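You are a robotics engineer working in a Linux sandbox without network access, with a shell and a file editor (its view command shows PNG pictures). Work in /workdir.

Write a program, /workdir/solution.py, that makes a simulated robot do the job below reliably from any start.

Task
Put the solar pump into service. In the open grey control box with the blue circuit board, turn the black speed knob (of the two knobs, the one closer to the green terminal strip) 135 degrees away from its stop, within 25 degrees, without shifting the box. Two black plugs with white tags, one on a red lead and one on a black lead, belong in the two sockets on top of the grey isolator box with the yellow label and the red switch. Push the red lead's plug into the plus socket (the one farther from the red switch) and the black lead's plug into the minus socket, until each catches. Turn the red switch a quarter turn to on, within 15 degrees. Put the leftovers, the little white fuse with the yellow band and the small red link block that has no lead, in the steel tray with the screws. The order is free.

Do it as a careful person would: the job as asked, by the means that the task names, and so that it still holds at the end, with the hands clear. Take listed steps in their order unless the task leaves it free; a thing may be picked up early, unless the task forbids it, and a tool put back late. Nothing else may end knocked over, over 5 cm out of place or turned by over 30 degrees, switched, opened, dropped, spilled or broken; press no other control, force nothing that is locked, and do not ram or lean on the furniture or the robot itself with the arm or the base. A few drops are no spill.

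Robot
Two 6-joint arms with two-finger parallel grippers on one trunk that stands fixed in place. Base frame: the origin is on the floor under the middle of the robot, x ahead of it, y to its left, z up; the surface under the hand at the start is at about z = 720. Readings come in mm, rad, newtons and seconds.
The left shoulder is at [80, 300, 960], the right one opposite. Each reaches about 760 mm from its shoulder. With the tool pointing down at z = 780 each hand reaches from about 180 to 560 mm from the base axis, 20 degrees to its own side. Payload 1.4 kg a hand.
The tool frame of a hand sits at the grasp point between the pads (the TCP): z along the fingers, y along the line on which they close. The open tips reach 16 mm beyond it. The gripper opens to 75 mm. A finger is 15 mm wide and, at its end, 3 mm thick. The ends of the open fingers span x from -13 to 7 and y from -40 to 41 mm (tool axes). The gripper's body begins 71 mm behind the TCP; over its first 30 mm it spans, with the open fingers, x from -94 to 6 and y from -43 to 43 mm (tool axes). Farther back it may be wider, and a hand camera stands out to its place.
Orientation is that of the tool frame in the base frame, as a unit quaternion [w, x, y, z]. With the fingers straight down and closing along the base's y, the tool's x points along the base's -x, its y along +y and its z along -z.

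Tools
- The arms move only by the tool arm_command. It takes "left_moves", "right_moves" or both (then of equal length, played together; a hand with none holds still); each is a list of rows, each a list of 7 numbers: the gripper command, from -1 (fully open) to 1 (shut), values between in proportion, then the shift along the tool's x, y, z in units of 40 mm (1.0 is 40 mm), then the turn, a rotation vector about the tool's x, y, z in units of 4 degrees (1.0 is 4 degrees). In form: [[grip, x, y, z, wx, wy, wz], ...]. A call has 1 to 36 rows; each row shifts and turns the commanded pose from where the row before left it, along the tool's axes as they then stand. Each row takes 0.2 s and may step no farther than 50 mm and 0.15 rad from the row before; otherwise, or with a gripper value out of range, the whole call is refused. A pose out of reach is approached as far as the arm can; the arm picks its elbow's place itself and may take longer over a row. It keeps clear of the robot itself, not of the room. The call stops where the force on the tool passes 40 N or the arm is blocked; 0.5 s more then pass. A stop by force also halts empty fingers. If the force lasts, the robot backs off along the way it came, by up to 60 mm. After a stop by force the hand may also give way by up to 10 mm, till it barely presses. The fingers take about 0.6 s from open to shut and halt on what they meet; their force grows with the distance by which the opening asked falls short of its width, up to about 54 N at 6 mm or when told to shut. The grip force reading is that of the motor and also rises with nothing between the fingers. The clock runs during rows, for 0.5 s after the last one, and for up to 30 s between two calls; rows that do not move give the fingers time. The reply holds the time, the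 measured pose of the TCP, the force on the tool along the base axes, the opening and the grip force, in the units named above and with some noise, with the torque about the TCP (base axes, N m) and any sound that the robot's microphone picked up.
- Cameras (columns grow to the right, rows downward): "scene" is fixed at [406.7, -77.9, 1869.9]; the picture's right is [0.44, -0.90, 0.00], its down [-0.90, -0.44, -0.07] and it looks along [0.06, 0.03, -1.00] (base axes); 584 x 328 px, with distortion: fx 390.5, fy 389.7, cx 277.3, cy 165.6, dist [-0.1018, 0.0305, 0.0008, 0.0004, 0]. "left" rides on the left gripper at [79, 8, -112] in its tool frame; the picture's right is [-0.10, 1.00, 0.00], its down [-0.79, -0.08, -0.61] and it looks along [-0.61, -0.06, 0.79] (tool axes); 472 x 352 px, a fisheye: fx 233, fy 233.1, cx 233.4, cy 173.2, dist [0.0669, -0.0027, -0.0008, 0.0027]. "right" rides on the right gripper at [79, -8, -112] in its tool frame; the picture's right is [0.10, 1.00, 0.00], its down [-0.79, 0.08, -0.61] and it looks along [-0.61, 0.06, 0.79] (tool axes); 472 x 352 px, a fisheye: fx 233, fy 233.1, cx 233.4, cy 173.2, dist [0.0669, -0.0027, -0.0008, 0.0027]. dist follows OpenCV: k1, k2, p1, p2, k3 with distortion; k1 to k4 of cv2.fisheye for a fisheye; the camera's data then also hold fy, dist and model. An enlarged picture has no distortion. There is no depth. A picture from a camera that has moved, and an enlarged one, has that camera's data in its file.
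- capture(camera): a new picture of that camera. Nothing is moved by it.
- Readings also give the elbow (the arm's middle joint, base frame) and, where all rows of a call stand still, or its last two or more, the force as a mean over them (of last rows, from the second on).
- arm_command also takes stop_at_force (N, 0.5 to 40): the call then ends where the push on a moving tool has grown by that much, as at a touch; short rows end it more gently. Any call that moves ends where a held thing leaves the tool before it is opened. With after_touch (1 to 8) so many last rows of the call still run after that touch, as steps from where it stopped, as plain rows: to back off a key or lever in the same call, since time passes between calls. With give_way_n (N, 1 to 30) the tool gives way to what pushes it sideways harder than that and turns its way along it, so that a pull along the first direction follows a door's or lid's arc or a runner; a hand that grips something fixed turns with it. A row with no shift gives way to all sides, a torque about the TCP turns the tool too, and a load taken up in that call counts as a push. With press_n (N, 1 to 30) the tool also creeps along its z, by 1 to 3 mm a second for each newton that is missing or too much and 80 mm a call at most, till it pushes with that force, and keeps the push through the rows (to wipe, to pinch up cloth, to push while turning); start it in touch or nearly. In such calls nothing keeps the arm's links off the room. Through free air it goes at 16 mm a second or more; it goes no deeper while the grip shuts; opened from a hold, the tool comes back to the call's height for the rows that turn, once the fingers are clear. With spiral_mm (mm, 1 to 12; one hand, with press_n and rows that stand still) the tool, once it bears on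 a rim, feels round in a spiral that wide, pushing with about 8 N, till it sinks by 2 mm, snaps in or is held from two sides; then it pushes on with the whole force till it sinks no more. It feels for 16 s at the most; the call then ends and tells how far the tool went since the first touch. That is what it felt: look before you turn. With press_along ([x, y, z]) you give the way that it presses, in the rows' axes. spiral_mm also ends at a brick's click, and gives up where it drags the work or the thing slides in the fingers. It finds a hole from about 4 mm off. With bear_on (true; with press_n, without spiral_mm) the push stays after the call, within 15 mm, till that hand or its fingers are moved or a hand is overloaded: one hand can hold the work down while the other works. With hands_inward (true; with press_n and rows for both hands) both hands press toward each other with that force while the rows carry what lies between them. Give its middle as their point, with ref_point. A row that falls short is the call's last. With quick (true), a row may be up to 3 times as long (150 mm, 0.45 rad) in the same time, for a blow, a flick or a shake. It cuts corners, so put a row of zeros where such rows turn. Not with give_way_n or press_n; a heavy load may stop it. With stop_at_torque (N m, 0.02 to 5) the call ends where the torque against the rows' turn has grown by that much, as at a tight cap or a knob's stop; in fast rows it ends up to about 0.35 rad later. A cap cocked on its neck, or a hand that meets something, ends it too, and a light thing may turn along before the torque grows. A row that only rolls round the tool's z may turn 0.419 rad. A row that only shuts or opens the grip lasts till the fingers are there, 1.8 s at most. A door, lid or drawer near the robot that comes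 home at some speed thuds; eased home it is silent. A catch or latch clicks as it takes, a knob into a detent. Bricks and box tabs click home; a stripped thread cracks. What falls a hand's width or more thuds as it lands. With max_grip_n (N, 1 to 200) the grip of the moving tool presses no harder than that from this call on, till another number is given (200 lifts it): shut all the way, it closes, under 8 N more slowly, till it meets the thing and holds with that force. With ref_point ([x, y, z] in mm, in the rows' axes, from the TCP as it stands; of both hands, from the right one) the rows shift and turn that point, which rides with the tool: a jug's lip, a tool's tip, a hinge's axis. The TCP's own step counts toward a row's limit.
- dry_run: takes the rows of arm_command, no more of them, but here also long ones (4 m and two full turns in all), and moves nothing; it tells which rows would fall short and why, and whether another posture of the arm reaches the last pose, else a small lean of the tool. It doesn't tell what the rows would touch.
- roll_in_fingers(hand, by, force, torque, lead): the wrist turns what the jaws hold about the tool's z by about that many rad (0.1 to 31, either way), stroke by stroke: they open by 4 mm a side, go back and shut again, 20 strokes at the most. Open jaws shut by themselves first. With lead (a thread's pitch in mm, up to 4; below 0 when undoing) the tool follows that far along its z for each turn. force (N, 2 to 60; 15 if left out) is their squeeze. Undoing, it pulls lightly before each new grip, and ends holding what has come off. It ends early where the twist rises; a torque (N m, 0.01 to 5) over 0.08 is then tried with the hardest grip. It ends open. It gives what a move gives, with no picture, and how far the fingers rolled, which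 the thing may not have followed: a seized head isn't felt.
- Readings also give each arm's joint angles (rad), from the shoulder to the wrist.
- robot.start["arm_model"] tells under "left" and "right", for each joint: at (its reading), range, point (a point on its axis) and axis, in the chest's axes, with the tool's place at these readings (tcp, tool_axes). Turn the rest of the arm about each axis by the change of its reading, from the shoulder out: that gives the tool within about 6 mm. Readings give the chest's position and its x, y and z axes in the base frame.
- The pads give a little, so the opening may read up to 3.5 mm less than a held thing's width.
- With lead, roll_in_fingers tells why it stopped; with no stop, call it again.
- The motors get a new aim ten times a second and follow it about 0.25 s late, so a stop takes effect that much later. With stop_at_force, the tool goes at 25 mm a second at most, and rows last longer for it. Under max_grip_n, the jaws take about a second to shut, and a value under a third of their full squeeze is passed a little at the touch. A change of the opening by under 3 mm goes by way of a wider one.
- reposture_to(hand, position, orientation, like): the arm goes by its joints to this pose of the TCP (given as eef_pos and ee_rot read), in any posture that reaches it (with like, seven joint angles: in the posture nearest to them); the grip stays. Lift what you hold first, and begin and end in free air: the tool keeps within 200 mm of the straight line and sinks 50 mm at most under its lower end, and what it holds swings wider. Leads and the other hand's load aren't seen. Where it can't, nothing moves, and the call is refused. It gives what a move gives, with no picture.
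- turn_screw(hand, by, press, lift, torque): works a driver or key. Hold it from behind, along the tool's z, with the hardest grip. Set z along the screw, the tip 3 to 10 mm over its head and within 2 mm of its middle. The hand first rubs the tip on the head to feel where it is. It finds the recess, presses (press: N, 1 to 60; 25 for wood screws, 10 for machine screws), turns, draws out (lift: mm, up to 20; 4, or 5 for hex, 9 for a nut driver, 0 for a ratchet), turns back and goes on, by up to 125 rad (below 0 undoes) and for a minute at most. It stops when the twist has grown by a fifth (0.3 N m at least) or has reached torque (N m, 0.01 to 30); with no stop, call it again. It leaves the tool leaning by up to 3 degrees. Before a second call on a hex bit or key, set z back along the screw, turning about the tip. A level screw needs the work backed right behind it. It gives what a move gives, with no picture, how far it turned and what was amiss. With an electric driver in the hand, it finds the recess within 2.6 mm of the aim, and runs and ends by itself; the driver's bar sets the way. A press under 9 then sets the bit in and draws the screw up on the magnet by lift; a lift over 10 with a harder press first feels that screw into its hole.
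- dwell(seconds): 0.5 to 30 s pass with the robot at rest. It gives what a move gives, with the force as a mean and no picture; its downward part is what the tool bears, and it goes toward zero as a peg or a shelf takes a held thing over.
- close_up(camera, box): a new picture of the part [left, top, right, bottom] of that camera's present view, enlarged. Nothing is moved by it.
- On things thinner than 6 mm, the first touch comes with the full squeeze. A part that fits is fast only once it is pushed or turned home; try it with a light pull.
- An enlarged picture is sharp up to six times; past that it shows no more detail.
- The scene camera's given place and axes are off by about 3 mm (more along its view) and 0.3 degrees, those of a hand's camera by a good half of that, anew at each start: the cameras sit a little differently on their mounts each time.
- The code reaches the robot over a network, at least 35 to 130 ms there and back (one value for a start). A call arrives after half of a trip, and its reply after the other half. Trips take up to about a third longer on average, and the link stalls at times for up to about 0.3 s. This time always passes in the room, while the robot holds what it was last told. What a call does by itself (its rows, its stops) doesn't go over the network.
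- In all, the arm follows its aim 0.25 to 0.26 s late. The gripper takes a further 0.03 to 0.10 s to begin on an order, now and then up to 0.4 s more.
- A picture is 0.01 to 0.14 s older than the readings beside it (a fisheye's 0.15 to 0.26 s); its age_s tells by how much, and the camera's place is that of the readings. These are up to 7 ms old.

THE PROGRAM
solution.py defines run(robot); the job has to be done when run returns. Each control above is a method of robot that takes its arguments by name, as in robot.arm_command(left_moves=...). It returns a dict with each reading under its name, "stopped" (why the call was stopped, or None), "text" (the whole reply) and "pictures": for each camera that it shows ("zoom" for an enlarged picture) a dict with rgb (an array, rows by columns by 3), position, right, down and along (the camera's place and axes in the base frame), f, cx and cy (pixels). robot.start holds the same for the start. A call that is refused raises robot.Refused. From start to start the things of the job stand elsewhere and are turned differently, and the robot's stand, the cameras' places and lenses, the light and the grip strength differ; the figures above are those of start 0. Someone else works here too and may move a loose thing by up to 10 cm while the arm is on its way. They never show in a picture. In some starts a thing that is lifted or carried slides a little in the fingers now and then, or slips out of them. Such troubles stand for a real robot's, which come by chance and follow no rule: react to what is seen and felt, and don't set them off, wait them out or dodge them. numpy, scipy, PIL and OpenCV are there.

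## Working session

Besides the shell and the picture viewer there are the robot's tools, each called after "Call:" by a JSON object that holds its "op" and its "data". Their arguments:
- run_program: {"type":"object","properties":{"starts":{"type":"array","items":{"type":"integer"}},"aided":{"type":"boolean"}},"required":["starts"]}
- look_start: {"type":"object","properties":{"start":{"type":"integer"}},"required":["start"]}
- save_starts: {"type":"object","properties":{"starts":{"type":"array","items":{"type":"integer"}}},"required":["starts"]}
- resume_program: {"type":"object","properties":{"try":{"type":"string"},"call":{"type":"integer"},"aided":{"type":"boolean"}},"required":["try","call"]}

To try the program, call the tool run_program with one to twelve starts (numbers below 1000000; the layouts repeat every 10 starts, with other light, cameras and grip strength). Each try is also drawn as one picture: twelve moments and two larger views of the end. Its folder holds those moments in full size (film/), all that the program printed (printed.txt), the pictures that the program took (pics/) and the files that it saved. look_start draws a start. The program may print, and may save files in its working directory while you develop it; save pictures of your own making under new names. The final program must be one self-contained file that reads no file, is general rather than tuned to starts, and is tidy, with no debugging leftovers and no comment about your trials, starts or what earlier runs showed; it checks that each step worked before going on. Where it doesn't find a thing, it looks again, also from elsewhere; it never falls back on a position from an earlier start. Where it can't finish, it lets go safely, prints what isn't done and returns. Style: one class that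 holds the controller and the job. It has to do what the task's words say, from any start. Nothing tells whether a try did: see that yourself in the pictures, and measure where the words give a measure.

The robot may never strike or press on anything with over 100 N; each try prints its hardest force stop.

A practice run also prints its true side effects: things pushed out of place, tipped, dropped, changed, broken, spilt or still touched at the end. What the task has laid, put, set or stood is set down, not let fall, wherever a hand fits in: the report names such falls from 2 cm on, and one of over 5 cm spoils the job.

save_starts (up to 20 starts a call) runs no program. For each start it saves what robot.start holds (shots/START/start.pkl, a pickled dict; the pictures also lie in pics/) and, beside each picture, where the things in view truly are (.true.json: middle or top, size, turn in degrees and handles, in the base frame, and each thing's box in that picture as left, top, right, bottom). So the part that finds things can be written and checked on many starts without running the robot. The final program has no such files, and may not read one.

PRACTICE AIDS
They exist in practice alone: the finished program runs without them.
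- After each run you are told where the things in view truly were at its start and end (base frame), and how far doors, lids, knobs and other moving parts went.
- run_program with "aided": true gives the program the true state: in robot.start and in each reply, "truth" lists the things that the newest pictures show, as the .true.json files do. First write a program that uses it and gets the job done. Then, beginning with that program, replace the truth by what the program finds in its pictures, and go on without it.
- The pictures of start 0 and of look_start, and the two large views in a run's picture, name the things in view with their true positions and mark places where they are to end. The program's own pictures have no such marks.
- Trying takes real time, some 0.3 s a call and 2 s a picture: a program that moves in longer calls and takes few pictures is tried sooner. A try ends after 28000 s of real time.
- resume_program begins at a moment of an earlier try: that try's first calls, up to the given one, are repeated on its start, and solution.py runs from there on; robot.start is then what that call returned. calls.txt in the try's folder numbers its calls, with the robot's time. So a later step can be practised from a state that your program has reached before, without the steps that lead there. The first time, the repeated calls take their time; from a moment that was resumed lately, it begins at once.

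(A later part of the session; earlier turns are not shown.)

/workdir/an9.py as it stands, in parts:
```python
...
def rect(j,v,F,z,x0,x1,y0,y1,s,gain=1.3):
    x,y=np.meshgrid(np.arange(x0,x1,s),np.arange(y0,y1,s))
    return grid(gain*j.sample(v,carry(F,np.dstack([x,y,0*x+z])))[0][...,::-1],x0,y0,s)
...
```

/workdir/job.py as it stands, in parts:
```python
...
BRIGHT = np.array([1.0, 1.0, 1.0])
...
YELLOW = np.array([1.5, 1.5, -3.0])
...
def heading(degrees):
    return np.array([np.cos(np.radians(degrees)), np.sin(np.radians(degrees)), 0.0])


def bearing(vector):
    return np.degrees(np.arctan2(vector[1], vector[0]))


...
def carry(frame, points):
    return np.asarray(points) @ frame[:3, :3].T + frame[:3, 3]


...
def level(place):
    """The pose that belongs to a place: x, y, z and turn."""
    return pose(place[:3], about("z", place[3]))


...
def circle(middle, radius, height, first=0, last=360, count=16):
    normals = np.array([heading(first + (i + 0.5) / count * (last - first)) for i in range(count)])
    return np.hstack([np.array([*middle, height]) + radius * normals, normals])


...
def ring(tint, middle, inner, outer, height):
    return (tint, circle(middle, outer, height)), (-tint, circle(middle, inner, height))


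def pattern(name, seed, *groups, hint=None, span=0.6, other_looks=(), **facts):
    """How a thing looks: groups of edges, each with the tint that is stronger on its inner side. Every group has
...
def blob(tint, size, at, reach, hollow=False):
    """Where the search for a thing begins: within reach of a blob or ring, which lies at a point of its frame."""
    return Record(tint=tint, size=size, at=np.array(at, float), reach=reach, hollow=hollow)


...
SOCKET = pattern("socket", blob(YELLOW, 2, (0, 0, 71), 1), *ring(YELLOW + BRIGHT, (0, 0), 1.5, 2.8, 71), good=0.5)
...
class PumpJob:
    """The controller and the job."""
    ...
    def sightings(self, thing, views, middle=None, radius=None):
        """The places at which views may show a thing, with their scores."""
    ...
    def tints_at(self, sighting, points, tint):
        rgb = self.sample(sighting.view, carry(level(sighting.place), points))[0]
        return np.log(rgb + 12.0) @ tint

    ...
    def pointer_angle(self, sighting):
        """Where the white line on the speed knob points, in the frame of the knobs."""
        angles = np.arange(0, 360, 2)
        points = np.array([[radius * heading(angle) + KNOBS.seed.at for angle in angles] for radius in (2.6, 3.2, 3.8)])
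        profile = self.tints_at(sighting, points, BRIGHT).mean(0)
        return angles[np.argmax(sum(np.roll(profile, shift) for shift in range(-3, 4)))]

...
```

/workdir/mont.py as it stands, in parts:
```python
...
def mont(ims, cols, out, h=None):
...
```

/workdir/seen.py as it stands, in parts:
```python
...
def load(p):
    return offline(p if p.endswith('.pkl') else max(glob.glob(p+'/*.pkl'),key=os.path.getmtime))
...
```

```bash
cd /workdir && cat src/50_job.py
```

```text
    # ---------------------------------------------------------------- the leftovers

    def slots(self, thing, tray):
        """Places for a thing along the tray's long sides, the freest first."""
        goals, frame = [], level(tray.place)
        first, last = thing.ends
        taken = [carry(np.linalg.inv(frame) @ level(self.places[item.name]), np.outer(item.ends, [1, 0, 0]))
                 for item in (FUSE, LINK) if item is not thing and item.name in self.places]
        strip = np.dstack([*np.mgrid[-40:40:115j, 17:27:15j], np.full((115, 15), 8)])
        crowding = {side: self.clutter(tray.view, carry(frame, strip * [1, side, 1])).mean() for side in (-1, 1)}
        for side in (-1, 1):
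            narrow = crowding[side] > crowding[-side]
            for facing in (-1, 1):
                for x in (-43 - first, -(first + last) / 2, 43 - last):
                    ends = np.sort(facing * (x + np.array(thing.ends)))
                    if any(0 < side * item[:, 1].mean() < 45 and ends[0] < item[:, 0].max() + 2
                           and ends[1] > item[:, 0].min() - 2 for item in taken):
                        continue
                    spot = carry(frame, [facing * x, side * (32.5 + 3 * narrow - thing.width / 2), 7 + 7 * narrow])
                    goals.append(Record(place=np.r_[spot, tray.place[3] + 90 - 90 * facing],
                                        cost=6 * narrow + 2 * (abs(ends.mean()) < 5)))
        return sorted(goals, key=lambda goal: goal.cost)

    def in_tray(self, place, tray):
        x, y, _ = carry(np.linalg.inv(level(tray.place)), place[:3])
        return abs(x) < 45 and abs(y) < 39

    def clear_away(self, thing):
        for _ in range(4):
            tray, place = self.find(TRAY), self.find(thing).place
            if self.in_tray(place, tray):
                return
            slots = self.slots(thing, tray)
            way = self.plan(thing, place, slots)
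            if not way:
                self.restage(thing, place, lambda spot: self.plan(thing, spot, slots))
                continue
            self.pick(thing, place, way)
            slot = self.first_reached(way.hand, way.hold, self.slots(thing, self.find(TRAY)))
            if not slot:
                raise RuntimeError("the tray has moved out of reach")
            self.put_down(way.hand, slot.place)
        raise RuntimeError(f"the {thing.name} did not stay in the tray")

    # ---------------------------------------------------------------- the knob

    def twist_knob(self, place, degrees):
        """Turns the speed knob clockwise in short strokes, since the box's wall leaves the fingers little room."""
        hand, frame = "left", level(place)

        def grasp(roll, lean):
            along = unit(np.array([np.tan(np.radians(lean)), -np.tan(np.radians(10)), -1.0]))
            across = unit(np.cross(along, heading(roll - 90)))
            axes = np.c_[np.cross(across, along), across, along]
            return frame @ pose(KNOBS.seed.at - 5 * UP - axes @ [2, 0, 11], axes)

        lean = next((lean for lean in (20, 25, 30, 35) if self.reaches(
            hand, grasp(24, lean), grasp(-8, lean), margin=0.05)), None)
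        if lean is None:
            raise RuntimeError("the knob is out of reach")
        strokes = int(abs(degrees) / 36) + 1
        first, last = (grasp(8 + side * 0.44 * degrees / strokes, lean) for side in (1, -1))
        self.open_to(hand, 23)
        self.travel(hand, shifted(first, -60 * first[:3, 2]))
        self.approach(hand, first, -50 * first[:3, 2])
        for stroke in range(strokes):
            if stroke:
                self.line(hand, first, step=25)
            if not 8 < self.close(hand, 15) < 20:
                raise RuntimeError("the fingers missed the knob")
            self.line(hand, last, step=20)
            self.open_to(hand, 23)
        self.line(hand, shifted(last, -60 * last[:3, 2]), step=10)

    def set_knob(self):
        for _ in range(5):
            sighting = self.find(KNOBS)
            pointer = self.pointer_angle(sighting)
            if self.knob_stop is None:
                self.knob_stop = pointer
            missing = wrap(KNOB_TURN - (self.knob_stop - pointer))
            if abs(missing) < 10:
                return
            self.twist_knob(sighting.place, missing)
        raise RuntimeError("the knob did not follow")

    # ---------------------------------------------------------------- the switch

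    def switch_angle(self, sighting):
        """How far the switch is turned toward on; its mark faces the box's front when it is off."""
        mark = self.fit(SWITCH_MARK, sighting.view, sighting.place, [3, 3, 0, 180], count=8000)
        if mark.score < SWITCH_MARK.good:
            raise RuntimeError("the switch's mark was not seen")
        return wrap(mark.place[3] - sighting.place[3] - 180)

    def turn_switch(self, place, start):
        """Turns the switch partly by swinging the hand, which keeps the gripper's body off the plugs."""
        hand = "right"

        def grasp(angle, tilt):
            swing = min(0.7 * angle, 45.0)
            axes = pointing(swing, tilt, -bearing(heading(angle - swing) * [np.cos(np.radians(tilt)), 1, 0]))
            return level(place) @ pose(81 * UP - 8 * axes[:, 2], axes)

        tilt = next((tilt for tilt in range(50, 65, 3) if self.reaches(hand, grasp(0, tilt), grasp(90, tilt))), None)
        if tilt is None:
            raise RuntimeError("the switch is out of reach")
        first = grasp(start, tilt)
        self.open_to(hand, 32)
        self.travel(hand, shifted(first, 35 * UP - 20 * first[:3, 2]), 130)
        self.approach(hand, first, 20 * UP - 20 * first[:3, 2])
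        if not 6 < self.close(hand, 40) < 22:
            raise RuntimeError("the fingers missed the switch")
        for angle in np.arange(start + 10, 110, 10):
            self.line(hand, grasp(angle, tilt))
            if angle > 60 and "click" in self.reading["text"]:
                break
        self.open_to(hand, 36)
        self.line(hand, shifted(self.tool(hand), 20 * UP - 60 * self.tool(hand)[:3, 2]), step=10)

    def switch_on(self):
        for _ in range(4):
            sighting = self.find(ISOLATOR)
            angle = self.switch_angle(sighting)
            if abs(angle - SWITCH_TURN) < 9:
                return
            self.turn_switch(sighting.place, np.clip(angle, 0, 70))
        raise RuntimeError("the switch did not follow")

    # ---------------------------------------------------------------- the plugs

    def find_sockets(self):
        """For each lead its socket's frame: at the middle of the mouth, with x pointing away from the right arm."""
        isolator, matings = self.find(ISOLATOR), {}
        for lead, offset in SOCKET_PLACES.items():
            guess = carry(level(isolator.place), offset)
            sighting = self.recognise(SOCKET, self.look(guess, 30, "right"), np.r_[guess, 0], 15)
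            mouth = sighting.place[:3] + SOCKET.seed.at if sighting else guess
            matings[lead] = Record(socket=pose(mouth, about("z", self.outward("right", mouth))), hold=None)
        return matings

    def way_to_plug(self, plug, place):
        """A way for the right hand to take a plug so that it can stand it in a socket, or None."""
        return next(self.pick_ups(plug, place, ["right"], [(180, -22)]), None)

    def fetch_plug(self, plug):
        def suits(spot):
            ways = (self.way_to_plug(plug, spot + [0, 0, 0, turn]) for turn in (0, -15, 15))
            return all(way and way.cost < 3 for way in ways)

        for _ in range(3):
            place = self.find(plug).place
            way = self.way_to_plug(plug, place)
            if way:
                return self.pick(plug, place, way)
            self.restage(plug, place, suits)
        raise RuntimeError(f"the {plug.name} could not be laid within reach")

    @staticmethod
    def standing(mating, tip, lean=0.0, nod=0.0):
        """The right tool's pose that holds the plug upright with its tip at a point of the socket's frame."""
        return mating.socket @ pose(tip, about("x", lean) @ about("y", nod) @ UPRIGHT) @ mating.hold

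    def tip_at(self, mating):
        """Where the held plug's tip is in the socket's frame."""
        return (np.linalg.inv(mating.socket) @ self.tool("right") @ np.linalg.inv(mating.hold))[:3, 3]

    def pushing(self, mating, tip, force, lean=0.0, nod=0.0):
        return self.aim_with("right", self.standing(mating, tip, lean, nod), carry(mating.socket, tip),
                             mating.socket[:3, :3] @ force)

    def watch_socket(self, socket, azimuth=-52):
        """Takes the left hand's camera to where it sees a socket from the side."""
        point = socket[:3, 3] + 25 * UP
        for turn in range(0, 30, 7):
            goal = self.viewpoint("left", point, 320, azimuth + turn - self.outward("left", point), 55)
            if goal is not None:
                self.open_to("left", FULL_OPENING)
                return self.travel("left", goal, 200)
        raise RuntimeError("the socket cannot be watched")

    def plug_depth(self, socket):
        """How deep a plug stands in a socket, or None if the socket is empty."""
        for azimuth in (-52, -40, -60):
            self.watch_socket(socket, azimuth)
            view = self.zoom("left", socket[:3, 3] + 40 * UP, 62)
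            if self.recognise(SOCKET, view, np.r_[socket[:3, 3], 0], 15):
                return None
            score, outline = self.side_fit(STANDING_PLUG, view, socket @ pose(-6 * UP, UPRIGHT), [10, 8, 0, 15])
            if score > STANDING_PLUG.good:
                return socket[2, 3] - outline[2, 3]
            self.park("right")
        raise RuntimeError("the socket was not seen")

    def sight_plug(self, mating):
        """The socket's mouth and the plug's pose from the views of both hands, or None."""
        plug, mouth = self.tool("right") @ np.linalg.inv(mating.hold), mating.socket[:3, 3]
        mouths, tips, normals = [], [], []
        for hand, spread in (("left", [14, 18, 0, 25]), ("right", [12, 4, 0, 0])):
            view = self.zoom(hand, (mouth + plug[:3, 3]) / 2 + 10 * UP, 55)
            ring_seen = self.recognise(SOCKET, view, np.r_[mouth, 0], 15)
            if not ring_seen:
                return None
            score, outline = self.side_fit(HELD_PLUG, view, plug, spread)
            if score < HELD_PLUG.good:
                return None
            eye = self.eye(view)[:3, 3]
            mouths.append((eye, ring_seen.place[:3] + SOCKET.seed.at))
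            tips.append((eye, outline[:3, 3]))
            normals.append(np.cross(outline[:3, 3] - eye, outline[:3, 0]))
        along = unit(np.cross(*normals))
        swing = np.cross(plug[:3, 0], along * np.sign(along @ plug[:3, 0]))
        return meeting_point(mouths), pose(meeting_point(tips), rotation(swing) @ plug[:3, :3])

    def gauge_plug(self, mating):
        """Measures how the plug sits in the fingers and where the socket is, until the two agree with the aim."""
        for height in (52, 52, 60, 45, 56):
            self.line("right", self.standing(mating, (0, 0, height)))
            self.check_load("right")
            seen = self.sight_plug(mating)
            if seen:
                before, mating.socket = mating.hold, pose(seen[0], mating.socket[:3, :3])
                mating.hold = np.linalg.inv(seen[1]) @ self.tool("right")
                shift, turn = gap(np.linalg.inv(mating.hold), np.linalg.inv(self.arms["right"].hold))
                if shift > 25 or turn > 22:
                    break
                if gap(np.linalg.inv(mating.hold), np.linalg.inv(before))[0] < 3:
                    return
        raise RuntimeError("the plug sits badly in the fingers")

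    def enter(self, mating):
        """Feels the plug into a socket: tilted, its tip is drawn over the mouth until it dips in, then stood up."""
        hand, phases = "right", np.arange(16) * np.pi / 4
        self.line(hand, self.standing(mating, (-3, 0, 16), nod=12), step=8)
        self.settle(hand, self.standing(mating, (-2, 0, 5), nod=12))
        self.send(hand, [self.pushing(mating, (-3, 0, z), (0, 0, -push), nod=12)
                         for z, push in ((2, 0), (0, 0.5), (0, 1.5), (0, 2))])
        self.send(hand, [self.pushing(mating, (min(0, phase - 3), 0, -1),
                                      (min(2.5, 0.4 * phase), 0.8 * np.sin(phase), -3), nod=12) for phase in phases])
        tip = np.r_[self.tip_at(mating)[:2], -1.5]
        self.send(hand, [self.pushing(mating, tip, (2.5 * share, 0.8 * np.sin(phase), -4), nod=12 * share)
                         for phase, share in zip(phases, np.linspace(1, 0, 16))])
        self.wiggle(mating, -6, -6, -3)
        return self.tip_at(mating)[2] < -2.0

    def wiggle(self, mating, first, last, after):
        """Rocks the plug about its tip while the upward force goes from first to last, and ends with after."""
        tip, phases = self.tip_at(mating) + UP, np.arange(24) * np.pi / 4
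        aims = [self.pushing(mating, tip, force * UP, 2 * np.sin(phase), 2 * np.cos(phase))
                for phase, force in zip(phases, np.linspace(first, last, 24))]
        self.send("right", aims + [self.pushing(mating, tip, after * UP)])

    def seat(self, mating):
        """Pushes the plug in until it snaps, and tries it with a light pull."""
        for force in (14, 20, 24, 28):
            self.wiggle(mating, -4, -force, -3)
            if "snap" in self.reading["text"]:
                break
        tip = self.tip_at(mating)
        self.send("right", [self.pushing(mating, tip, force * UP) for force in range(-2, 8)], rest=3)
        return self.tip_at(mating)[2] - tip[2] < 5

    def release_plug(self, mating):
        self.send("right", [self.pushing(mating, self.tip_at(mating), np.zeros(3))], rest=3)
        self.open_to("right", 30)
        self.line("right", shifted(self.tool("right"), -70 * self.tool("right")[:3, 2]), step=10)

    def insert(self, plug, mating):
        hand = "right"
        self.fetch_plug(plug)
        mating.hold = self.arms[hand].hold
        self.travel(hand, self.standing(mating, (-90, 0, 52)), 110)
        self.places[plug.name] = np.r_[mating.socket[:3, 3] - [90, 0, 0], 0]
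        self.check_load(hand)
        self.watch_socket(mating.socket)
        for _ in range(4):
            self.gauge_plug(mating)
            if self.enter(mating) and self.seat(mating):
                del self.places[plug.name]
                return self.release_plug(mating)
            self.wiggle(mating, 0, 3, 0)
            self.line(hand, self.standing(mating, np.r_[self.tip_at(mating)[:2], 25]), step=8)
        raise RuntimeError(f"the {plug.name} did not catch")

    def press_home(self, plug, mating, depth):
        """Takes hold of a plug that stands loose in its socket and seats it."""
        hand, tool = "right", self.standing(mating, -depth * UP)
        self.open_to(hand, 34)
        self.travel(hand, shifted(tool, -70 * tool[:3, 2]), 110)
        self.approach(hand, tool, -40 * tool[:3, 2])
        self.close(hand, plug.squeeze)
        if self.holds(hand, plug):
            self.seat(mating)
        self.release_plug(mating)

    def plug_in(self, plug):
        self.matings = self.matings or self.find_sockets()
        mating = self.matings[plug.lead]
        for _ in range(3):
            depth = self.plug_depth(mating.socket) if mating.hold is not None else None
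            if depth is None:
                self.insert(plug, mating)
            elif depth < SEATED_DEPTH:
                self.press_home(plug, mating, depth)
            else:
                return
        raise RuntimeError(f"the {plug.name} did not stay in its socket")

    # ---------------------------------------------------------------- the whole job

    def attempt(self, step, *arguments, tries=4):
        """Runs a step until it has worked. Returns what stood in its way last, or None."""
        for _ in range(tries):
            try:
                step(*arguments)
                return None
            except (RuntimeError, self.robot.Refused) as error:
                trouble = str(error)
                if step != self.let_go:
                    self.attempt(self.let_go, tries=2)
        return trouble

    def run(self):
        self.attempt(self.calibrate)
        for task, *step in (("put the fuse in the tray", self.clear_away, FUSE),
                            ("put the link block in the tray", self.clear_away, LINK),
                            ("turn the speed knob", self.set_knob),
                            ("push the red lead's plug in", self.plug_in, RED_PLUG),
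                            ("push the black lead's plug in", self.plug_in, BLACK_PLUG),
                            ("turn the switch on", self.switch_on),
                            ("check the red lead's plug", self.plug_in, RED_PLUG),
                            ("check the black lead's plug", self.plug_in, BLACK_PLUG)):
            trouble = self.attempt(*step)
            print(f"Not done: {task} ({trouble})." if trouble else f"Done: {task}.")
        self.attempt(self.park, *HANDS)


def run(robot):
    PumpJob(robot).run()
```

```bash
cd /workdir && cat devjob.py harness.py seen.py lg.sh sub.py solution.py; cat an9.py an15.py; ls runs | tail -20; nproc
```

```text
from harness import *
NAMES={'fuse':'yellow-banded suspect fuse','link block':'tank sensor link',"red lead's plug":'plus array plug',"black lead's plug":'minus array plug','tray':'screw tray','knobs':'speed knob','isolator':'isolator switch'}
class Job(Dev):
    def tr(s,n):
        t=s.truth.get(NAMES.get(n,n))
        return t and ' '.join(f"{k[0]}={t[k]}" for k in ('centre','yaw','tilt','now') if k in t).replace('.0','')
    def recognise(s,thing,view,place,reach):
        r=PumpJob.recognise(s,thing,view,place,reach)
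        s.P('see',thing.name,view and view.camera[0],(f'{r.score:.2f} {r.place[[0,1,3]]}' if r else f'NONE near {place[:2]}'),'|',s.tr(thing.name))
        s.__dict__.setdefault('seen',[]).append((thing.name,view,place,r,s.ncalls)); return r
    def pick(s,thing,place,way):
        s.P('pick',thing.name,way.hand,np.round(way.hold[:3,2],2).tolist(),way.skew); PumpJob.pick(s,thing,place,way); s.P('picked w',s.opening(way.hand))
    def put_down(s,hand,place):
        s.P('put',hand,place); PumpJob.put_down(s,hand,place)
    def approach(s,hand,goal,*a):
        n=s.ncalls; PumpJob.approach(s,hand,goal,*a); s.P('lowered',s.ncalls-n,'err',s.tool(hand)[:3,3]-goal[:3,3],round(gap(s.tool(hand),goal)[1],1))
    def pointer_angle(s,x):
        a=PumpJob.pointer_angle(s,x); s.P('pointer',a,s.tr('pump control box')); return a
    def switch_angle(s,x):
        a=PumpJob.switch_angle(s,x); s.P('switch',round(a)); return a
    def wiggle(s,socket,*a):
        PumpJob.wiggle(s,socket,*a); s.P('wiggle',a,s.tip_at(socket),'w',s.opening('right'))
    def sight_plug(s,m):
        p=s.tool('right')@np.linalg.inv(m.hold); r=PumpJob.sight_plug(s,m)
        s.P('sight',r and f"mouth {r[0]} tip {r[1][:3,3]} d {r[1][:3,3]-p[:3,3]} ax {57.3*r[1][:2,0]}"); return r
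    def side_fit(s,*a):
        r=PumpJob.side_fit(s,*a); s.P('side',a[0].name,a[1].camera[0],round(r[0],2)); s.__dict__.setdefault('sides',[]).append((a[0].name,a[1],a[2],r,s.ncalls)); return r
    def plug_depth(s,m):
        r=PumpJob.plug_depth(s,m); s.P('depth',r and round(r,1)); return r
    def seat(s,m):
        r=PumpJob.seat(s,m); s.P('seat',r,s.tip_at(m)); return r
    def close(s,hand,f):
        w=PumpJob.close(s,hand,f); s.P('closed',w); return w
    def attempt(s,step,*a,tries=4):
        def f(*a):
            try: step(*a)
            except Exception as e: s.P('TROUBLE',step.__name__,repr(e)); raise
        if step==s.let_go: return PumpJob.attempt(s,step,*a,tries=tries)
        t0=time.time(); r=PumpJob.attempt(s,f,*a,tries=getattr(s,'tries',tries))
        s.P('==',step.__name__,getattr(a[0],'name','') if a else '',r or 'ok',f"{time.time()-t0:.0f}s t={s.reading['t']:.0f}")
        if getattr(s,'saving',True) and step.__name__!='park': s.save(f'c{s.ncalls}')
        return r
    def do(s,names):
        S={'cal':(s.calibrate,),'fuse':(s.clear_away,FUSE),'link':(s.clear_away,LINK),'knob':(s.set_knob,),'switch':(s.switch_on,),'red':(s.plug_in,RED_PLUG),'black':(s.plug_in,BLACK_PLUG),'park':(s.park,*HANDS)}
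        try:
            for n in names.split(): s.attempt(*S[n])
        except Exception: s.P(traceback.format_exc()); s.save('crash')
import copy, sys, os, pickle, time, traceback, glob
sys.path.insert(0,'/workdir')
import numpy as np, cv2
import job
from job import *
np.set_printoptions(precision=1,suppress=True,linewidth=200)
class Dev(PumpJob):
    def __init__(s,robot,state=None,at=None):
        s._log=open('log.txt','w'); s.ncalls=0; s.truth={}
        if state:
            s.__dict__.update(pickle.load(open(state,'rb'))); s.robot=robot; upgrade(s)
            if at:
                s.ncalls=at; s.reading=robot.start
                for h in HANDS: s.arms[h].aim,s.arms[h].grip=s.trace[at][h]
                if 'more' in s.trace[at]:
                    A,L,s.places,s.matings,s.knob_stop=s.trace[at]['more']
                    for h in HANDS: s.arms[h].__dict__.update(A[h]); s.arms[h].load={t.name:t for t in (FUSE,LINK,RED_PLUG,BLACK_PLUG)}.get(L[h])
                s.seen=[x for x in s.__dict__.get('seen',[]) if x[4]<=at]; s.allviews=[]
        else:
            PumpJob.__init__(s,robot); s.note(robot.start)
    def note(s,r):
        for t in r.get('truth') or []: s.truth[t['name']]=t
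    def P(s,*a): print(s.ncalls,*a,file=s._log,flush=True)
    def call(s,c,**k):
        s.ncalls+=1
        r=PumpJob.call(s,c,**k); s.note(r); s.mark()
        extra=[l for l in r['text'].split('\n') if not l.startswith(('left_','right_','chest','t:','taken')) and 'joints allow' not in l and 'times; it has' not in l and l.strip() and (r['stopped'] or 'stops so far' not in l)]
        if extra: s.P('  >>',c,' | '.join(extra)[:330])
        return r
    def mark(s): s.__dict__.setdefault('trace',{})[s.ncalls]={'more':copy.deepcopy(({h:{k:getattr(s.arms[h],k) for k in ('sag','hold','parked')} for h in HANDS},{h:s.arms[h].load and s.arms[h].load.name for h in HANDS},s.places,s.matings,s.knob_stop)),**{h:(s.arms[h].aim.copy(),s.arms[h].grip) for h in HANDS}}
    def make_view(s,c,p):
        v=PumpJob.make_view(s,c,p); v.call=s.ncalls; v.truth=dict(s.truth); s.__dict__.setdefault('allviews',[]).append(v); return v
    def send(s,*a,**k):
        r=PumpJob.send(s,*a,**k); s.mark(); return r
    def save(s,name):
        pickle.dump({k:v for k,v in s.__dict__.items() if k not in('robot','_log','dbg')},open(name+'.pkl','wb')); s.P('saved',name)
    def T(s,n): return np.array(s.truth[n]['centre'],float)
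    def show(s,h,tag=''):
        T=s.tool(h); s.P(tag,h,T[:3,3],'z',np.round(T[:3,2],3).tolist(),'F',s.reading[h+'_force'],'w',s.opening(h))
def upgrade(j):
    for k,v in (('places',{}),('matings',{}),('knob_stop',None),('random',np.random.default_rng(0))): j.__dict__.setdefault(k,v)
    for a in j.arms.values():
        for k,v in (('sag',np.zeros(6)),('load',None),('hold',None),('parked',False)): a.__dict__.setdefault(k,v)
    for v in j.views+[v for l in j.__dict__.get('shots',{}).values() for v in l if v]: v.__dict__.setdefault('opening',75.)
def offline(path):
    j=Dev.__new__(Dev); j.__dict__.update(pickle.load(open(path,'rb'))); j._log=sys.stdout; j.random=np.random.default_rng(0); upgrade(j); return j
def last(n=1): return sorted(glob.glob('/workdir/runs/*'))[-n]
def vray(j,v,uv):
    p=v.picture; E=j.eye(v); d=E[:3,:3]@[(uv[0]-p['cx'])/p['f'],(uv[1]-p['cy'])/p['f'],1]; return E[:3,3],unit(d)
def vtri(j,obs):
    A=np.zeros((3,3));b=np.zeros(3);R=[vray(j,v,uv) for v,uv in obs]
    for o,d in R: M=np.eye(3)-np.outer(d,d);A+=M;b+=M@o
    X=np.linalg.solve(A,b); return X,max(np.linalg.norm(np.cross(X-o,d)) for o,d in R).round(1)
def draw_top(t,step=10):
    im=t.rgb[...,::-1].copy(); im[~t.valid]//=3
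    for k in (0,1):
        for c in np.arange(np.ceil(t.origin[k]/step)*step,t.origin[k]+t.scale*im.shape[1-k],step):
            u=int(round((c-t.origin[k])/t.scale))
            cv2.line(im,*(((u,0),(u,6)) if k==0 else ((0,u),(6,u))),(0,255,255))
            if c%(2*step)==0: cv2.putText(im,str(int(c)),(u-12,18) if k==0 else (8,u+4),0,0.35,(0,255,255))
    return im
def logsettle(s,h,g,tol=0.8,tries=6):
    np.set_printoptions(precision=2)
    for i in range(tries):
        q=s.joints(h); l0=s.aimed_joints(h)-q; need=s.solve(h,g@np.linalg.inv(s.tool(h))@s.true_chain(h,q)[0],q)[0]-q
        d=PumpJob.settle(s,h,g,tol,1); q1=s.joints(h)
        s.P('  lead',np.degrees(l0),'need',np.degrees(need),'aim',np.degrees(s.aimed_joints(h)-q),'moved',np.degrees(q1-q),round(d,1))
        if d<tol: break
    np.set_printoptions(precision=1); return d
Trouble=RuntimeError
from an11 import *
TH={t.name:t for t in (FUSE,LINK,RED_PLUG,BLACK_PLUG,TRAY,ISOLATOR,KNOBS,SOCKET)}
def load(p):
    return offline(p if p.endswith('.pkl') else max(glob.glob(p+'/*.pkl'),key=os.path.getmtime))
if __name__=='__main__':
    j=load(sys.argv[1]); want=[int(c) for c in sys.argv[2].split(',')]; ims=[]
    for n,v,pl,r,c in j.seen:
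        if c in want and v:
            th=TH[n]; pl=np.r_[pl[:2],j.bench,pl[3]]
            s=r or max(j.sightings(th,[v],carry(level(pl),th.seed.at),35)+[j.fit(th,v,pl,[8,8,0,10],th.middle,2000)],key=lambda s:s.score)
            print(c,n,round(s.score,2),s.place,groups(j,th,s,th.span),v.truth.get('x'))
            ims+=[cv2.resize(v.picture['rgb'][...,::-1],(250,250)),draw(j,th,s,th.radius+12,250)]
    mont(ims,min(6,len(ims)),'v/a.png')
#!/bin/bash
# brief log of the last N runs
for r in $(ls -d /workdir/runs/* | tail -${1:-1}); do echo "## $(basename $r)"; grep -E "TROUBLE|==|NONE|>>|Traceback|Error|seat|depth|pointer|switch [0-9-]" $r/log.txt | grep -v "see socket l NONE" | sed -E "s/ lead's plug//; s/>> arm_command //; s/RuntimeError//" | cut -c1-${2:-110} | tr '\n' ';'; echo; done
def sub(f,*pairs):
    f='/workdir/'+f; s=open(f).read()
    for a,b in zip(pairs[::2],pairs[1::2]):
        assert a in s,a
        s=s.replace(a,b)
    open(f,'w').write(s)
def between(f,a,b,new):
    f='/workdir/'+f; s=open(f).read(); i=s.index(a); k=s.index(b,i) if b else len(s)
    open(f,'w').write(s[:i]+new+s[k:])
import sys; sys.path.insert(0,'/workdir')
from devjob import *
def run(robot):
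    j=Job(robot,'/workdir/runs/026_start13/c450.pkl',381); h='right'; a=j.arms[h]
    def st(t): q=j.joints(h); j.P(t,'q',np.degrees(q),'aim-q',np.degrees(j.solve(h,a.aim,q,0,j.chain)[0]-q),j.reading['t'])
    st('start')
    j.P(robot.dry_run(right_moves=[[0,0,0,0,0,0,0]])['text'][:600])
    j.P(robot.dry_run(right_moves=[[0,0,0,20,0,0,0]])['text'][:900])
    r=j.reading; a.aim=j.read_pose(h)
    r=j.call('reposture_to',hand=h,position=r[h+'_eef_pos'],orientation=r[h+'_ee_rot'],like=r[h+'_joint angles']); j.P(r['text'][:200]); st('rep')
    for d in ([0,0,60],[-40,0,0],[40,0,0],[0,0,-40]):
        j.send(h,[shifted(a.aim,d)]); st(str(d))
    j.send(h,[shifted(a.aim,[-30,0,0])],stop_at_force=0.5); j.P(j.reading['text']); st('stop')
    for d in ([0,0,60],[-40,0,0],[40,0,0],[0,0,-40]):
        j.send(h,[shifted(a.aim,d)]); st(str(d))
from ds import *
def draw(j,thing,s,r,px=200):
    v,place=s.view,s.place
    c=carry(level(place),thing.middle); c[2]=j.bench+thing.edges[0,2]; t=j.top_view(v,c[2],2*r/px,c,r); im=t.rgb[:px,:px,::-1].copy()
    P=carry(level(place),thing.edges[:,:3]); P=t.eye+(P-t.eye)*((c[2]-t.eye[2])/(P[:,2]-t.eye[2]))[:,None]
    for p in P: cv2.circle(im,tuple(((p-t.origin)[:2]/t.scale).round().astype(int).tolist()),1,(0,255,0),-1)
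    return im
if __name__=='__main__':
  ims=[]
  for j in each():
    p=j.T('speed knob'); o=[]
    for v in j.shots['knob']:
        S=j.sightings(KNOBS,[v],p,70); s=S[0]; o.append(f"{s.score:.2f}/{S[1].score:.2f} {(s.place-np.r_[p,0])[[0,1,3]]} a{j.pointer_angle(s)}")
        if v is j.shots['knob'][0]: ims.append(draw(j,KNOBS,s,50))
    t0=time.time(); S=j.sightings(BOARD,j.views); ok=[np.linalg.norm(s.place[:2]-p[:2])<40 for s in S]
    o.append('| board '+' '.join(f'{s.score*100:.0f}{"*" if k else ""}' for s,k in zip(S[:6],ok))+f' {(S[0].place-np.r_[p,0])[[0,1,3]]} {time.time()-t0:.0f}s')
    for k in ('plus','minus'):
        s=j.sightings(RED_PLUG,j.shots[k])[0]; o.append(f'{k} {s.score:.2f} {s.place[3]%360:.0f} r{j.lead_redness(s):.1f}')
    print(j.name,*o)
  mont(ims,5,'v/a.png')
def grid(im,x0,y0,s,step=10):
    im=np.clip(im,0,255).astype(np.uint8).copy()
    for c in np.arange(np.ceil(x0/step)*step,x0+s*im.shape[1],step):
        u=int(round((c-x0)/s)); im[::4,min(u,im.shape[1]-1)]=(0,255,255); cv2.putText(im,str(int(c)),(u+2,10),0,.35,(0,255,255))
    for c in np.arange(np.ceil(y0/step)*step,y0+s*im.shape[0],step):
        u=int(round((c-y0)/s)); im[min(u,im.shape[0]-1),::4]=(0,255,255); cv2.putText(im,str(int(c)),(2,u-2),0,.35,(0,255,255))
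    return im
def rect(j,v,F,z,x0,x1,y0,y1,s,gain=1.3):
    x,y=np.meshgrid(np.arange(x0,x1,s),np.arange(y0,y1,s))
    return grid(gain*j.sample(v,carry(F,np.dstack([x,y,0*x+z])))[0][...,::-1],x0,y0,s)
def groups(j,thing,s,span=.6,plane=np.eye(4)):
    o=[]
    for g in range(thing.members.shape[1]):
        m=thing.members[:,g]==1; t=Record(edges=thing.edges[m],tints=thing.tints[m],members=np.ones((m.sum(),1)))
        o.append(int(100*j.likeness(t,s.view,s.place[None],span,plane)[0]))
    return o
from an9 import *
def sdraw(j,thing,v,F,r=35,px=280):
    c=thing.middle[0]
    y,x=np.meshgrid(np.linspace(-r,r,px),np.linspace(c-r,c+r,px)); im=np.clip(1.5*j.sample(v,carry(F,np.dstack([x,y,0*x])))[0][...,::-1],0,255).astype(np.uint8).copy()
    for p in thing.edges: cv2.circle(im,(int((p[1]+r)/2/r*px),int((p[0]-c+r)/2/r*px)),1,(0,255,0),-1)
    return im
if __name__=='__main__':
  j=offline('runs/022_start10/g.pkl'); ims=[]
  for k,z,L,R,T,tr in j.G:
    S=j.sockets[k]; plug=T@np.linalg.inv(j.arms['right'].hold); M=[];Tp=[];N=[];o=[]
    for v in (L,R):
        e=j.eye(v)[:3,3]
        m=PumpJob.recognise(j,SOCKET,v,np.r_[S[:3,3],0],15); sc,F=j.side_fit(HELD_PLUG,v,plug,[12,12,0,15])
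        o.append((m and round(m.score,2),round(sc,2)))
        if m: M.append((e,m.place[:3]+SOCKET.seed.at))
        Tp.append((e,F[:3,3])); N.append(np.cross(F[:3,3]-e,F[:3,0])); ims.append(sdraw(j,HELD_PLUG,v,F))
    t=meeting_point(Tp); print(k,z,o,'tip',t,t-plug[:3,3],'mouth',len(M)==2 and meeting_point(M),'axis',57*unit(np.cross(*N)),57*plug[:3,0],tr)
  mont(ims,4,'v/a.png')
019_start12
019_start13
019_start14
019_start15
019_start16
019_start17
019_start18
019_start19
020_start10
021_start10
022_start10
023_start10
024_start10
025_start10
026_start11
026_start12
026_start13
026_start14
027_start13
028_start13
2
```

```bash
cd /workdir && cat runs/*/log.txt | grep ">>" | sed -E 's/^[0-9]+ +>> //; s/[0-9.-]+/N/g' | cut -c1-260 | sort | uniq -c | sort -rn | head -40; cat runs/028_start13/log.txt | cut -c1-250 | head -40
```

```text
     12 arm_command stops so far: N, the hardest at N N
     12 arm_command stops so far: N | stopped in row N (right hand): the arm was blocked; the commanded pose is now the measured one
     12 arm_command heard: snap
     10 arm_command stops so far: N
      5 arm_command heard: click
      3 arm_command stops so far: N, the hardest at N N | stopped in row N (right hand): the force on the tool passed its limit at N N (the readings are from after the stop); the commanded pose is now the measured one
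      2 arm_command stops so far: N, the hardest at N N | stopped in row N (right hand): the arm was blocked; the commanded pose is now the measured one
      2 arm_command stops so far: N, the hardest at N N | stopped in row N (right hand): the arm was blocked (hand on something outside); the commanded pose is now the measured one
      2 arm_command right hand out of reach, approached as far as the arm can: row N (row N: joint N at its end (N is at the shoulder); short by N mm and N rad)
      1 arm_command the right tool went since the first touch: [N, N, N]
      1 arm_command stops so far: N | stopped in row N (right hand): the force on the tool changed by as much as was asked; the commanded pose now lies on the row's line, as far along as the tool got
      1 arm_command stops so far: N | stopped in row N (right hand): the arm was blocked (hand on something outside); the commanded pose is now the measured one
      1 arm_command stopped in row N (left hand): the held thing left the tool; the commanded pose is now the measured one
      1 arm_command right hand out of reach, approached as far as the arm can: row N (row N: the arm can't take that pose from this posture; short by N mm and N rad)
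      1 arm_command heard: click | stops so far: N, the hardest at N N
381 start q [ 14.2  36.5 103.4  -9.   90.1   1.1] aim-q [-0.1 -1.3  2.5 -4.9 -0.   0.5] 779.0
381 every row is in reach
381 right hand would fall short: row 1 (row 1: the arm is stretched; short by 599.0 mm and 0.0 rad; no clear posture reaches the last pose from here)
382 t: 779.9
left_eef_pos: [538.9, -29.4, 956.6]
left_ee_rot: [0.446, 0.382, 0.784, -0.201]
left_force: [-4.5, 2.0, -0.2]
left_wrist_torque: [-0.02, -0.04, 0.01]
left_grip_width: 74.9
left_finger_force: 0
382 rep q [ 14.1  36.6 103.4  -9.   90.1   1.1] aim-q [ 0.1 -0.1 -0.1  0.1  0.   0. ] 779.9
383 [0, 0, 60] q [14.1 30.6 99.1  1.8 90.   1. ] aim-q [ 0.1 -0.7 -0.6  0.8  0.1  0.1] 781.1
384 [-40, 0, 0] q [ 15.3  23.4 109.4  -1.5  90.7   1.6] aim-q [ 0.3 -0.9  0.5  0.2  0.5  0.4] 782.1
385 [40, 0, 0] q [14.2 29.5 98.5  2.4 90.2  1.3] aim-q [-0.   0.4  0.   0.1 -0.  -0.2] 783.0
386 [0, 0, -40] q [ 14.2  33.5 101.8  -4.7  90.3   1.3] aim-q [-0.   0.6  0.3 -0.5 -0.2 -0.2] 784.0
387   >> arm_command stops so far: 1 | stopped in row 1 (right hand): the force on the tool changed by as much as was asked; the commanded pose now lies on the row's line, as far along as the tool got
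387 t: 784.9
left_eef_pos: [538.9, -30.0, 956.9]
left_ee_rot: [0.446, 0.382, 0.784, -0.202]
left_force: [0.6, 0.0, 0.3]
left_wrist_torque: [0.04, 0.0, 0.05]
left_grip_width: 74.9
left_finger_force: 0.0
left_joint angles: [0.536, 0.564, 0.0, 1.496, 0.086, 1.281, -0.211]
left_elbow: [198.1, 217.9, 1182.9]
right_eef_pos: [576.4, -168.2, 856.7]
right_ee_rot: [0.413, -0.102, 0.903, 0.054]
right_force: [-2.1, -0.9, -0.3]
right_wrist_torque: [-0.05, -0.04, -0.01]
right_grip_width: 29.8
right_finger_force: 0.2
right_joint angles: [0.25, 0.585, 0.0, 1.784, -0.086, 1.576, 0.023]
right_elbow: [220.8, -259.1, 1180.1]
right joints allow a turn about the tool's z of: [2.094, -2.094]
chest position: [-0.1, 0.1, 960.0]
chest axes: [[1.0, 0.0, 0.0], [0.0, 1.0, 0.0], [0.0, 0.0, 1.0]]
stops so far: 1
stopped in row 1 (right hand): the force on the tool changed by as much as was asked; the commanded pose now lies on the row's line, as far along as the tool got
387 stop q [ 14.3  33.5 102.2  -4.9  90.3   1.3] aim-q [-0.  -0.1 -0.   0.   0.  -0. ] 784.9
388 [0, 0, 60] q [14.2 28.5 96.3  6.3 90.2  1.3] aim-q [ 0.1 -0.7 -0.2  0.6  0.1 -0. ] 786.1
```

```bash
cd /workdir && cut -c1-170 runs/026_start12/log.txt | sed -n '1,200p' | grep -v "^[0-9]* lowered" | awk 'NR>25' | head -110
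```

```text
163 saved c163
169 see knobs l 0.60 [581.8 289.8 -11.1] | c=[592, 289, 773] n=0
169 pointer 154 c=[646, 351, 759] y=-102 t=0
176 closed 13.1
177   >> arm_command stopped in row 7 (left hand): the held thing left the tool; the commanded pose is now the measured one
180 closed 14.7
184 closed 15.4
188 closed 15.0
196 see knobs l 0.64 [582.5 290.4 -11.1] | c=[592, 288, 773] n=83.5
196 pointer 62 c=[646, 351, 759] y=-102 t=0
206 closed 13.4
210 closed 15.4
218 see knobs l 0.69 [582.3 290.3 -11. ] | c=[592, 289, 773] n=129.8
218 pointer 26 c=[646, 351, 759] y=-102 t=0
218 == set_knob  ok 145s t=407
218 saved c218
223 see isolator r 0.68 [ 653.1 -225.     0.1] | c=[665, -228, 794] n=0
226 see socket r 0.89 [629.5 -99.3  42.1] | None
229 see socket r 0.90 [ 631.5 -147.3  154. ] | None
232 see red lead's plug r 0.86 [407.9  78.   90.1] | c=[419, 29, 729] y=0 t=90
232 pick red lead's plug right [0.37, -0.0, -0.93] 12
236 see red lead's plug r 0.81 [410.2  76.1  89.9] | c=[419, 29, 729] y=0 t=90
243 closed 16.0
244 picked w 16.0
250 see socket l 0.91 [624.  -89.4 144. ] | None
250 side held plug l 0.88
252 see socket r 0.86 [ 623.  -103.1  122. ] | None
252 side held plug r 0.93
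252 sight mouth [631.6 -99.  788.6] tip [ 617.4 -101.9  835.2] d [-10.   -0.7  -3.7] ax [-3.3 -1.7]
255 see socket l 0.89 [ 623.9  -89.4 -151.9] | None
255 side held plug l 0.91
257 see socket r 0.86 [ 624.1 -105.4 -137.4] | None
257 side held plug r 0.93
257 sight mouth [ 633.2 -100.9  788. ] tip [ 629.6 -100.   832.8] d [ 1.1  0.1 -0.7] ax [2.6 0.9]
266 wiggle (-6, -6, -3) [ 1.9  1.5 -4.5] w 16.0
267 wiggle (-4, -14, -3) [ 2.5  1.9 -5.5] w 16.0
268 wiggle (-4, -20, -3) [ 1.7  1.7 -6.2] w 16.0
269   >> arm_command heard: snap
269 wiggle (-4, -24, -3) [-3.5  1.6 -8.7] w 16.0
270   >> arm_command stops so far: 1 | stopped in row 13 (right hand): the arm was blocked; the commanded pose is now the measured one
270 seat True [-2.8  0.9 -7.2]
276 see socket l NONE near [ 633.2 -100.9] | None
276 side standing plug l 0.92
276 depth 11.6
276 == plug_in red lead's plug ok 280s t=563
276 saved c276
281 see black lead's plug l 0.70 [440.3 226.5 -98.5] | c=[451, 270, 729] y=171 t=90
282 pick black lead's plug left [0.0, 0.0, -1.0] 0
286 see black lead's plug l 0.77 [441.5 225.6 -97.6] | c=[451, 270, 729] y=171 t=90
294 closed 15.4
295 picked w 15.4
295 put left [374.5 -20.6 722.4 320. ]
309 see black lead's plug r 0.82 [371.1 -30.6 305.3] | c=[349, 1, 730] y=-145 t=90
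309 pick black lead's plug right [0.37, -0.0, -0.93] 0
313 see black lead's plug r 0.74 [370.7 -33.7 -55.5] | c=[349, 1, 730] y=-145 t=90
321 closed 15.7
322 picked w 15.7
330 see socket l NONE near [ 631.5 -147.3] | None
330 sight None
333 see socket l NONE near [ 631.5 -147.3] | None
333 sight None
336 see socket l NONE near [ 631.5 -147.3] | None
336 sight None
339 see socket l NONE near [ 631.5 -147.3] | None
339 sight None
342 see socket l NONE near [ 631.5 -147.3] | None
342 sight None
342 TROUBLE plug_in RuntimeError('the plug sits badly in the fingers')
347 put right [344.4  31.5 722.4 100. ]
361 see socket l 0.88 [ 624.5 -134.6   72.4] | None
361 depth None
367 see black lead's plug r 0.82 [347.   18.9  90.9] | c=[357, -30, 732] y=1 t=90
367 pick black lead's plug right [0.37, -0.0, -0.93] 12
371 see black lead's plug r 0.79 [349.6  17.3  90.6] | c=[357, -30, 732] y=1 t=90
377 closed 16.0
378 picked w 16.0
384 see socket l 0.91 [ 625.  -135.1  -98.3] | None
384 side held plug l 0.89
386 see socket r 0.85 [ 624.4 -149.7 -143.8] | None
386 side held plug r 0.92
386 sight mouth [ 633.6 -146.   787.8] tip [ 620.3 -148.   840. ] d [-9.9 -0.7 -4. ] ax [-1.1 -0.4]
389 see socket l 0.87 [ 625.1 -135.3  -29.4] | None
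389 side held plug l 0.83
391 see socket r 0.85 [ 625.1 -150.1    0.8] | None
391 side held plug r 0.94
391 sight mouth [ 633.9 -146.4  787.6] tip [ 632.8 -145.6  840.9] d [ 0.   0.2 -0.2] ax [-3.8 -1.2]
399 wiggle (-6, -6, -3) [ 4.7 -1.5  0.2] w 16.0
400 wiggle (0, 3, 0) [10.9 -0.4  9.1] w 16.0
404 see socket l 0.90 [ 625.5 -134.4   92.4] | None
404 side held plug l 0.92
406 see socket r 0.73 [ 624.6 -150.7  139. ] | None
406 side held plug r 0.94
406 sight mouth [ 634.8 -146.3  787.8] tip [ 633.6 -146.5  833.3] d [ 1.1 -0.  -0.7] ax [1.  0.5]
415 wiggle (-6, -6, -3) [-0.7  3.1 -4.2] w 16.0
416 wiggle (-4, -14, -3) [-0.5  2.2 -5.4] w 16.0
417 wiggle (-4, -20, -3) [-3.3  3.7 -6.3] w 16.0
418   >> arm_command heard: snap
418 wiggle (-4, -24, -3) [-3.8  2.4 -8.7] w 16.0
419   >> arm_command stops so far: 2 | stopped in row 13 (right hand): the arm was blocked; the commanded pose is now the measured one
419 seat True [-3.1  1.8 -6.9]
425 see socket l NONE near [ 634.8 -146.3] | None
425 side standing plug l 0.91
425 depth 11.8
425 == plug_in black lead's plug ok 625s t=878
425 saved c425
431 see isolator r 0.62 [ 657.6 -227.6    2.4] | c=[665, -228, 794] n=0
431 switch -5
439 closed 9.9
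448   >> arm_command heard: click
455 see isolator r 0.57 [ 653.8 -225.3    1.2] | c=[666, -229, 794] n=89.4
```

```bash
cd /workdir && cat > an19.py <<'EOF'
from seen import *
import job
for r in ('026_start11','026_start12','026_start13','026_start14','025_start10'):
    j=load('runs/'+r); o=[]
    for n,v,pl,res,c in j.seen:
        if n=='socket' and v:
            row=[]
            for sd in (blob(YELLOW+BRIGHT,2.25,(0,0,71),1,hollow=True),blob(YELLOW+BRIGHT,2,(0,0,71),1)):
                T=copy.copy(SOCKET); T.seed=sd
                S=j.sightings(T,[v],carry(level(np.r_[pl[:2],j.bench,0]),sd.at),16)
                sc=[s.score for s in S]; k=int(np.argmax(sc)) if sc else -1
                row.append(f'{max(sc)*100:.0f}#{k}' if sc else '-')
            o.append(f"{c}{v.camera[0]}:{res.score*100 if res else 0:.0f}/"+'/'.join(row))
    print(r,*o)
EOF
python3 an19.py
```

```text
026_start11 227r:88/88#0/88#4 230r:90/90#0/7#4 250l:92/92#0/92#0 252r:91/91#0/91#3 255l:91/91#0/91#0 257r:93/93#0/93#3 276l:0/8#2/10#4 332l:92/92#0/92#0 334r:94/94#0/94#3 337l:93/93#0/93#0 339r:92/92#0/92#2 357l:0/15#0/9#0 391l:0/9#4/12#4 395l:0/24#2/23#3 412l:0/9#4/11#0 415l:0/9#2/10#3
026_start12 226r:89/89#0/89#4 229r:90/90#0/11#1 250l:91/91#0/91#0 252r:86/86#0/86#4 255l:89/89#0/89#0 257r:86/86#0/86#3 276l:0/14#2/16#4 330l:0/92#0/26#0 333l:0/90#0/28#0 336l:0/91#0/32#0 339l:0/93#0/29#0 342l:0/90#0/33#0 361l:88/88#0/30#1 384l:91/91#0/91#0 386r:85/85#0/15#3 389l:87/87#0/87#1 391r:85/85#0/85#4 404l:90/90#0/33#0 406r:73/73#0/10#1 425l:0/18#1/18#2 458l:0/14#3/14#3 461l:0/15#4/13#0
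026_start13 230r:92/92#0/93#3 236r:0/67#0/37#3 259l:86/86#0/86#0 261r:90/90#0/90#2 264l:87/87#0/87#1 266r:89/89#0/89#4 284l:0/24#4/9#0 339l:90/90#0/90#1 341r:86/86#0/86#3 344l:90/90#0/90#1 346r:84/84#0/84#3 363l:0/19#4/10#0 381l:0/18#2/9#4 400l:0/8#1/8#1 419l:0/21#3/9#4 434l:0/10#2/10#3 522l:0/20#4/10#2 532l:0/21#3/9#0 542l:0/10#1/11#3 552l:0/9#4/11#3
026_start14 214r:90/90#0/90#3 217r:91/91#0/8#2 237l:84/84#0/84#0 239r:87/87#0/87#4 242l:87/87#0/87#1 244r:90/90#0/90#0 263l:0/10#2/12#3 317l:87/87#0/87#0 319r:88/88#0/88#1 322l:91/91#0/91#1 324r:88/88#0/88#2 341l:0/11#0/10#1 373l:0/21#2/10#0 377l:0/10#1/10#2
025_start10 184r:85/85#0/8#0 187r:86/86#0/11#2 207l:93/93#0/93#0 209r:86/86#0/86#3 212l:92/92#0/92#1 214r:83/83#0/10#3 283l:94/94#0/94#0 285r:85/85#0/85#4 288l:93/93#0/93#1 290r:88/88#0/88#2
```

```bash
cd /workdir && cat > an20.py <<'EOF'
from seen import *
ims=[]
for r in ('026_start11','026_start12','026_start13','026_start14','025_start10'):
    j=load('runs/'+r); o=[]
    for n,v,pl,res,c in j.seen:
        if n=='knobs' and res:
            t=v.truth['speed knob']
            o.append(f"{c}:{res.score:.2f} yaw{res.place[3]:.1f} p{PumpJob.pointer_angle(j,res)} n{t.get('now')} sum{PumpJob.pointer_angle(j,res)+t.get('now'):.0f}")
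            ims.append(rect(j,v,level(res.place),59.5,-12,12,-12,12,0.12))
    print(r,*o,v.picture['rgb'].shape,v.picture['f'])
mont(ims[:15],5,'v/a.png')
EOF
python3 an20.py
```

```text
026_start11 170:0.87 yaw-11.5 p162 n0.0 sum162 200:0.88 yaw-12.0 p42 n114.0 sum156 218:0.88 yaw-12.2 p28 n131.1 sum159 (472, 472, 3) 1022.8
026_start12 169:0.60 yaw-11.1 p154 n0.0 sum154 196:0.64 yaw-11.1 p62 n83.5 sum146 218:0.69 yaw-11.0 p26 n129.8 sum156 (472, 472, 3) 1034.6
026_start13 176:0.78 yaw-9.7 p150 n0.0 sum150 204:0.77 yaw-9.7 p28 n139.7 sum168 220:0.67 yaw-9.2 p16 n154.3 sum170 (472, 472, 3) 1047.8
026_start14 176:0.87 yaw-11.1 p158 n0.0 sum158 206:0.87 yaw-10.8 p24 n140.4 sum164 (472, 472, 3) 993.3
025_start10 146:0.89 yaw-10.3 p158 n0.0 sum158 176:0.89 yaw-10.6 p24 n139.4 sum163 (472, 472, 3) 515.2
```

View /workdir/v/a.png

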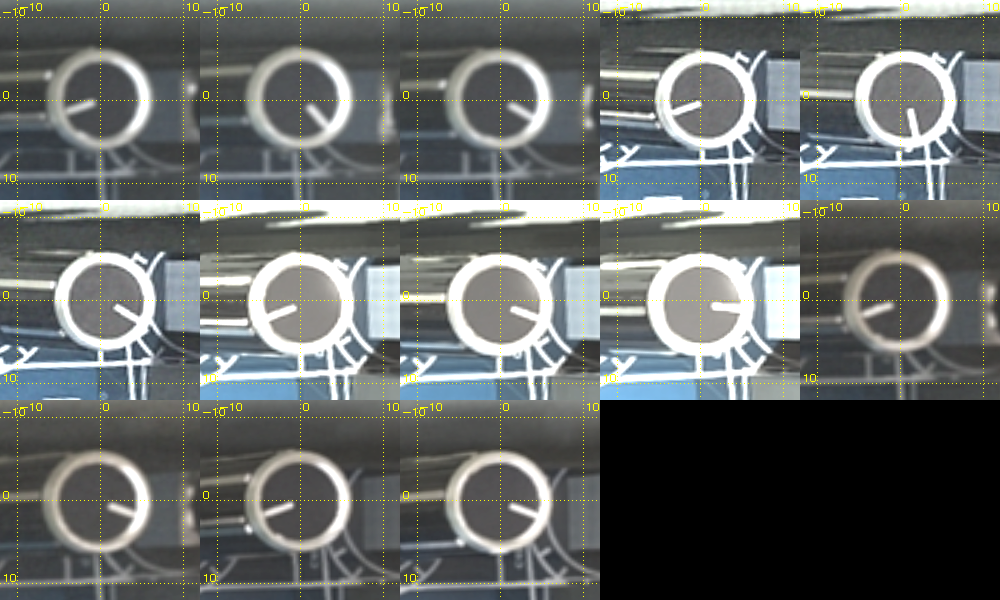

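```bash
cd /workdir && cat > an20.py <<'EOF'
from seen import *
RING=pattern("r",None,*ring(BRIGHT,(0,0),4.7,6.2,59.5))
def pa(j,s,T,radii):
    s=j.fit(T,s.view,s.place,[1.2,1.2,0,0])
    angles=np.arange(0,360,2)
    points=np.array([[r*heading(a)+KNOBS.seed.at for a in angles] for r in radii])
    p=j.tints_at(s,points,BRIGHT).mean(0)
    w=np.maximum(p-(p.max()+np.median(p))/2,0)
    return bearing(w@np.array([heading(a) for a in angles]))
INNER=pattern("r",None,(-BRIGHT,circle((0,0),4.7,59.5,count=32)),span=0.4)
for r in ('026_start11','026_start12','026_start13','026_start14','025_start10'):
    j=load('runs/'+r); o=[]
    for n,v,pl,res,c in j.seen:
        if n=='knobs' and res:
            t=v.truth['speed knob']['now']
            o.append('/'.join(f"{pa(j,res,T,R)+t:.0f}" for T,R in ((RING,(2.2,2.8,3.4)),(INNER,(2.2,2.8,3.4)),(INNER,(2.6,3.2,3.8)))))
    print(r,*o)
EOF
python3 an20.py
```

```text
026_start11 158/159/159 160/158/158 161/160/160
026_start12 162/158/158 154/161/161 158/163/163
026_start13 157/157/158 163/163/162 159/155/155
026_start14 159/158/158 159/160/160
025_start10 160/157/157 157/161/161
```

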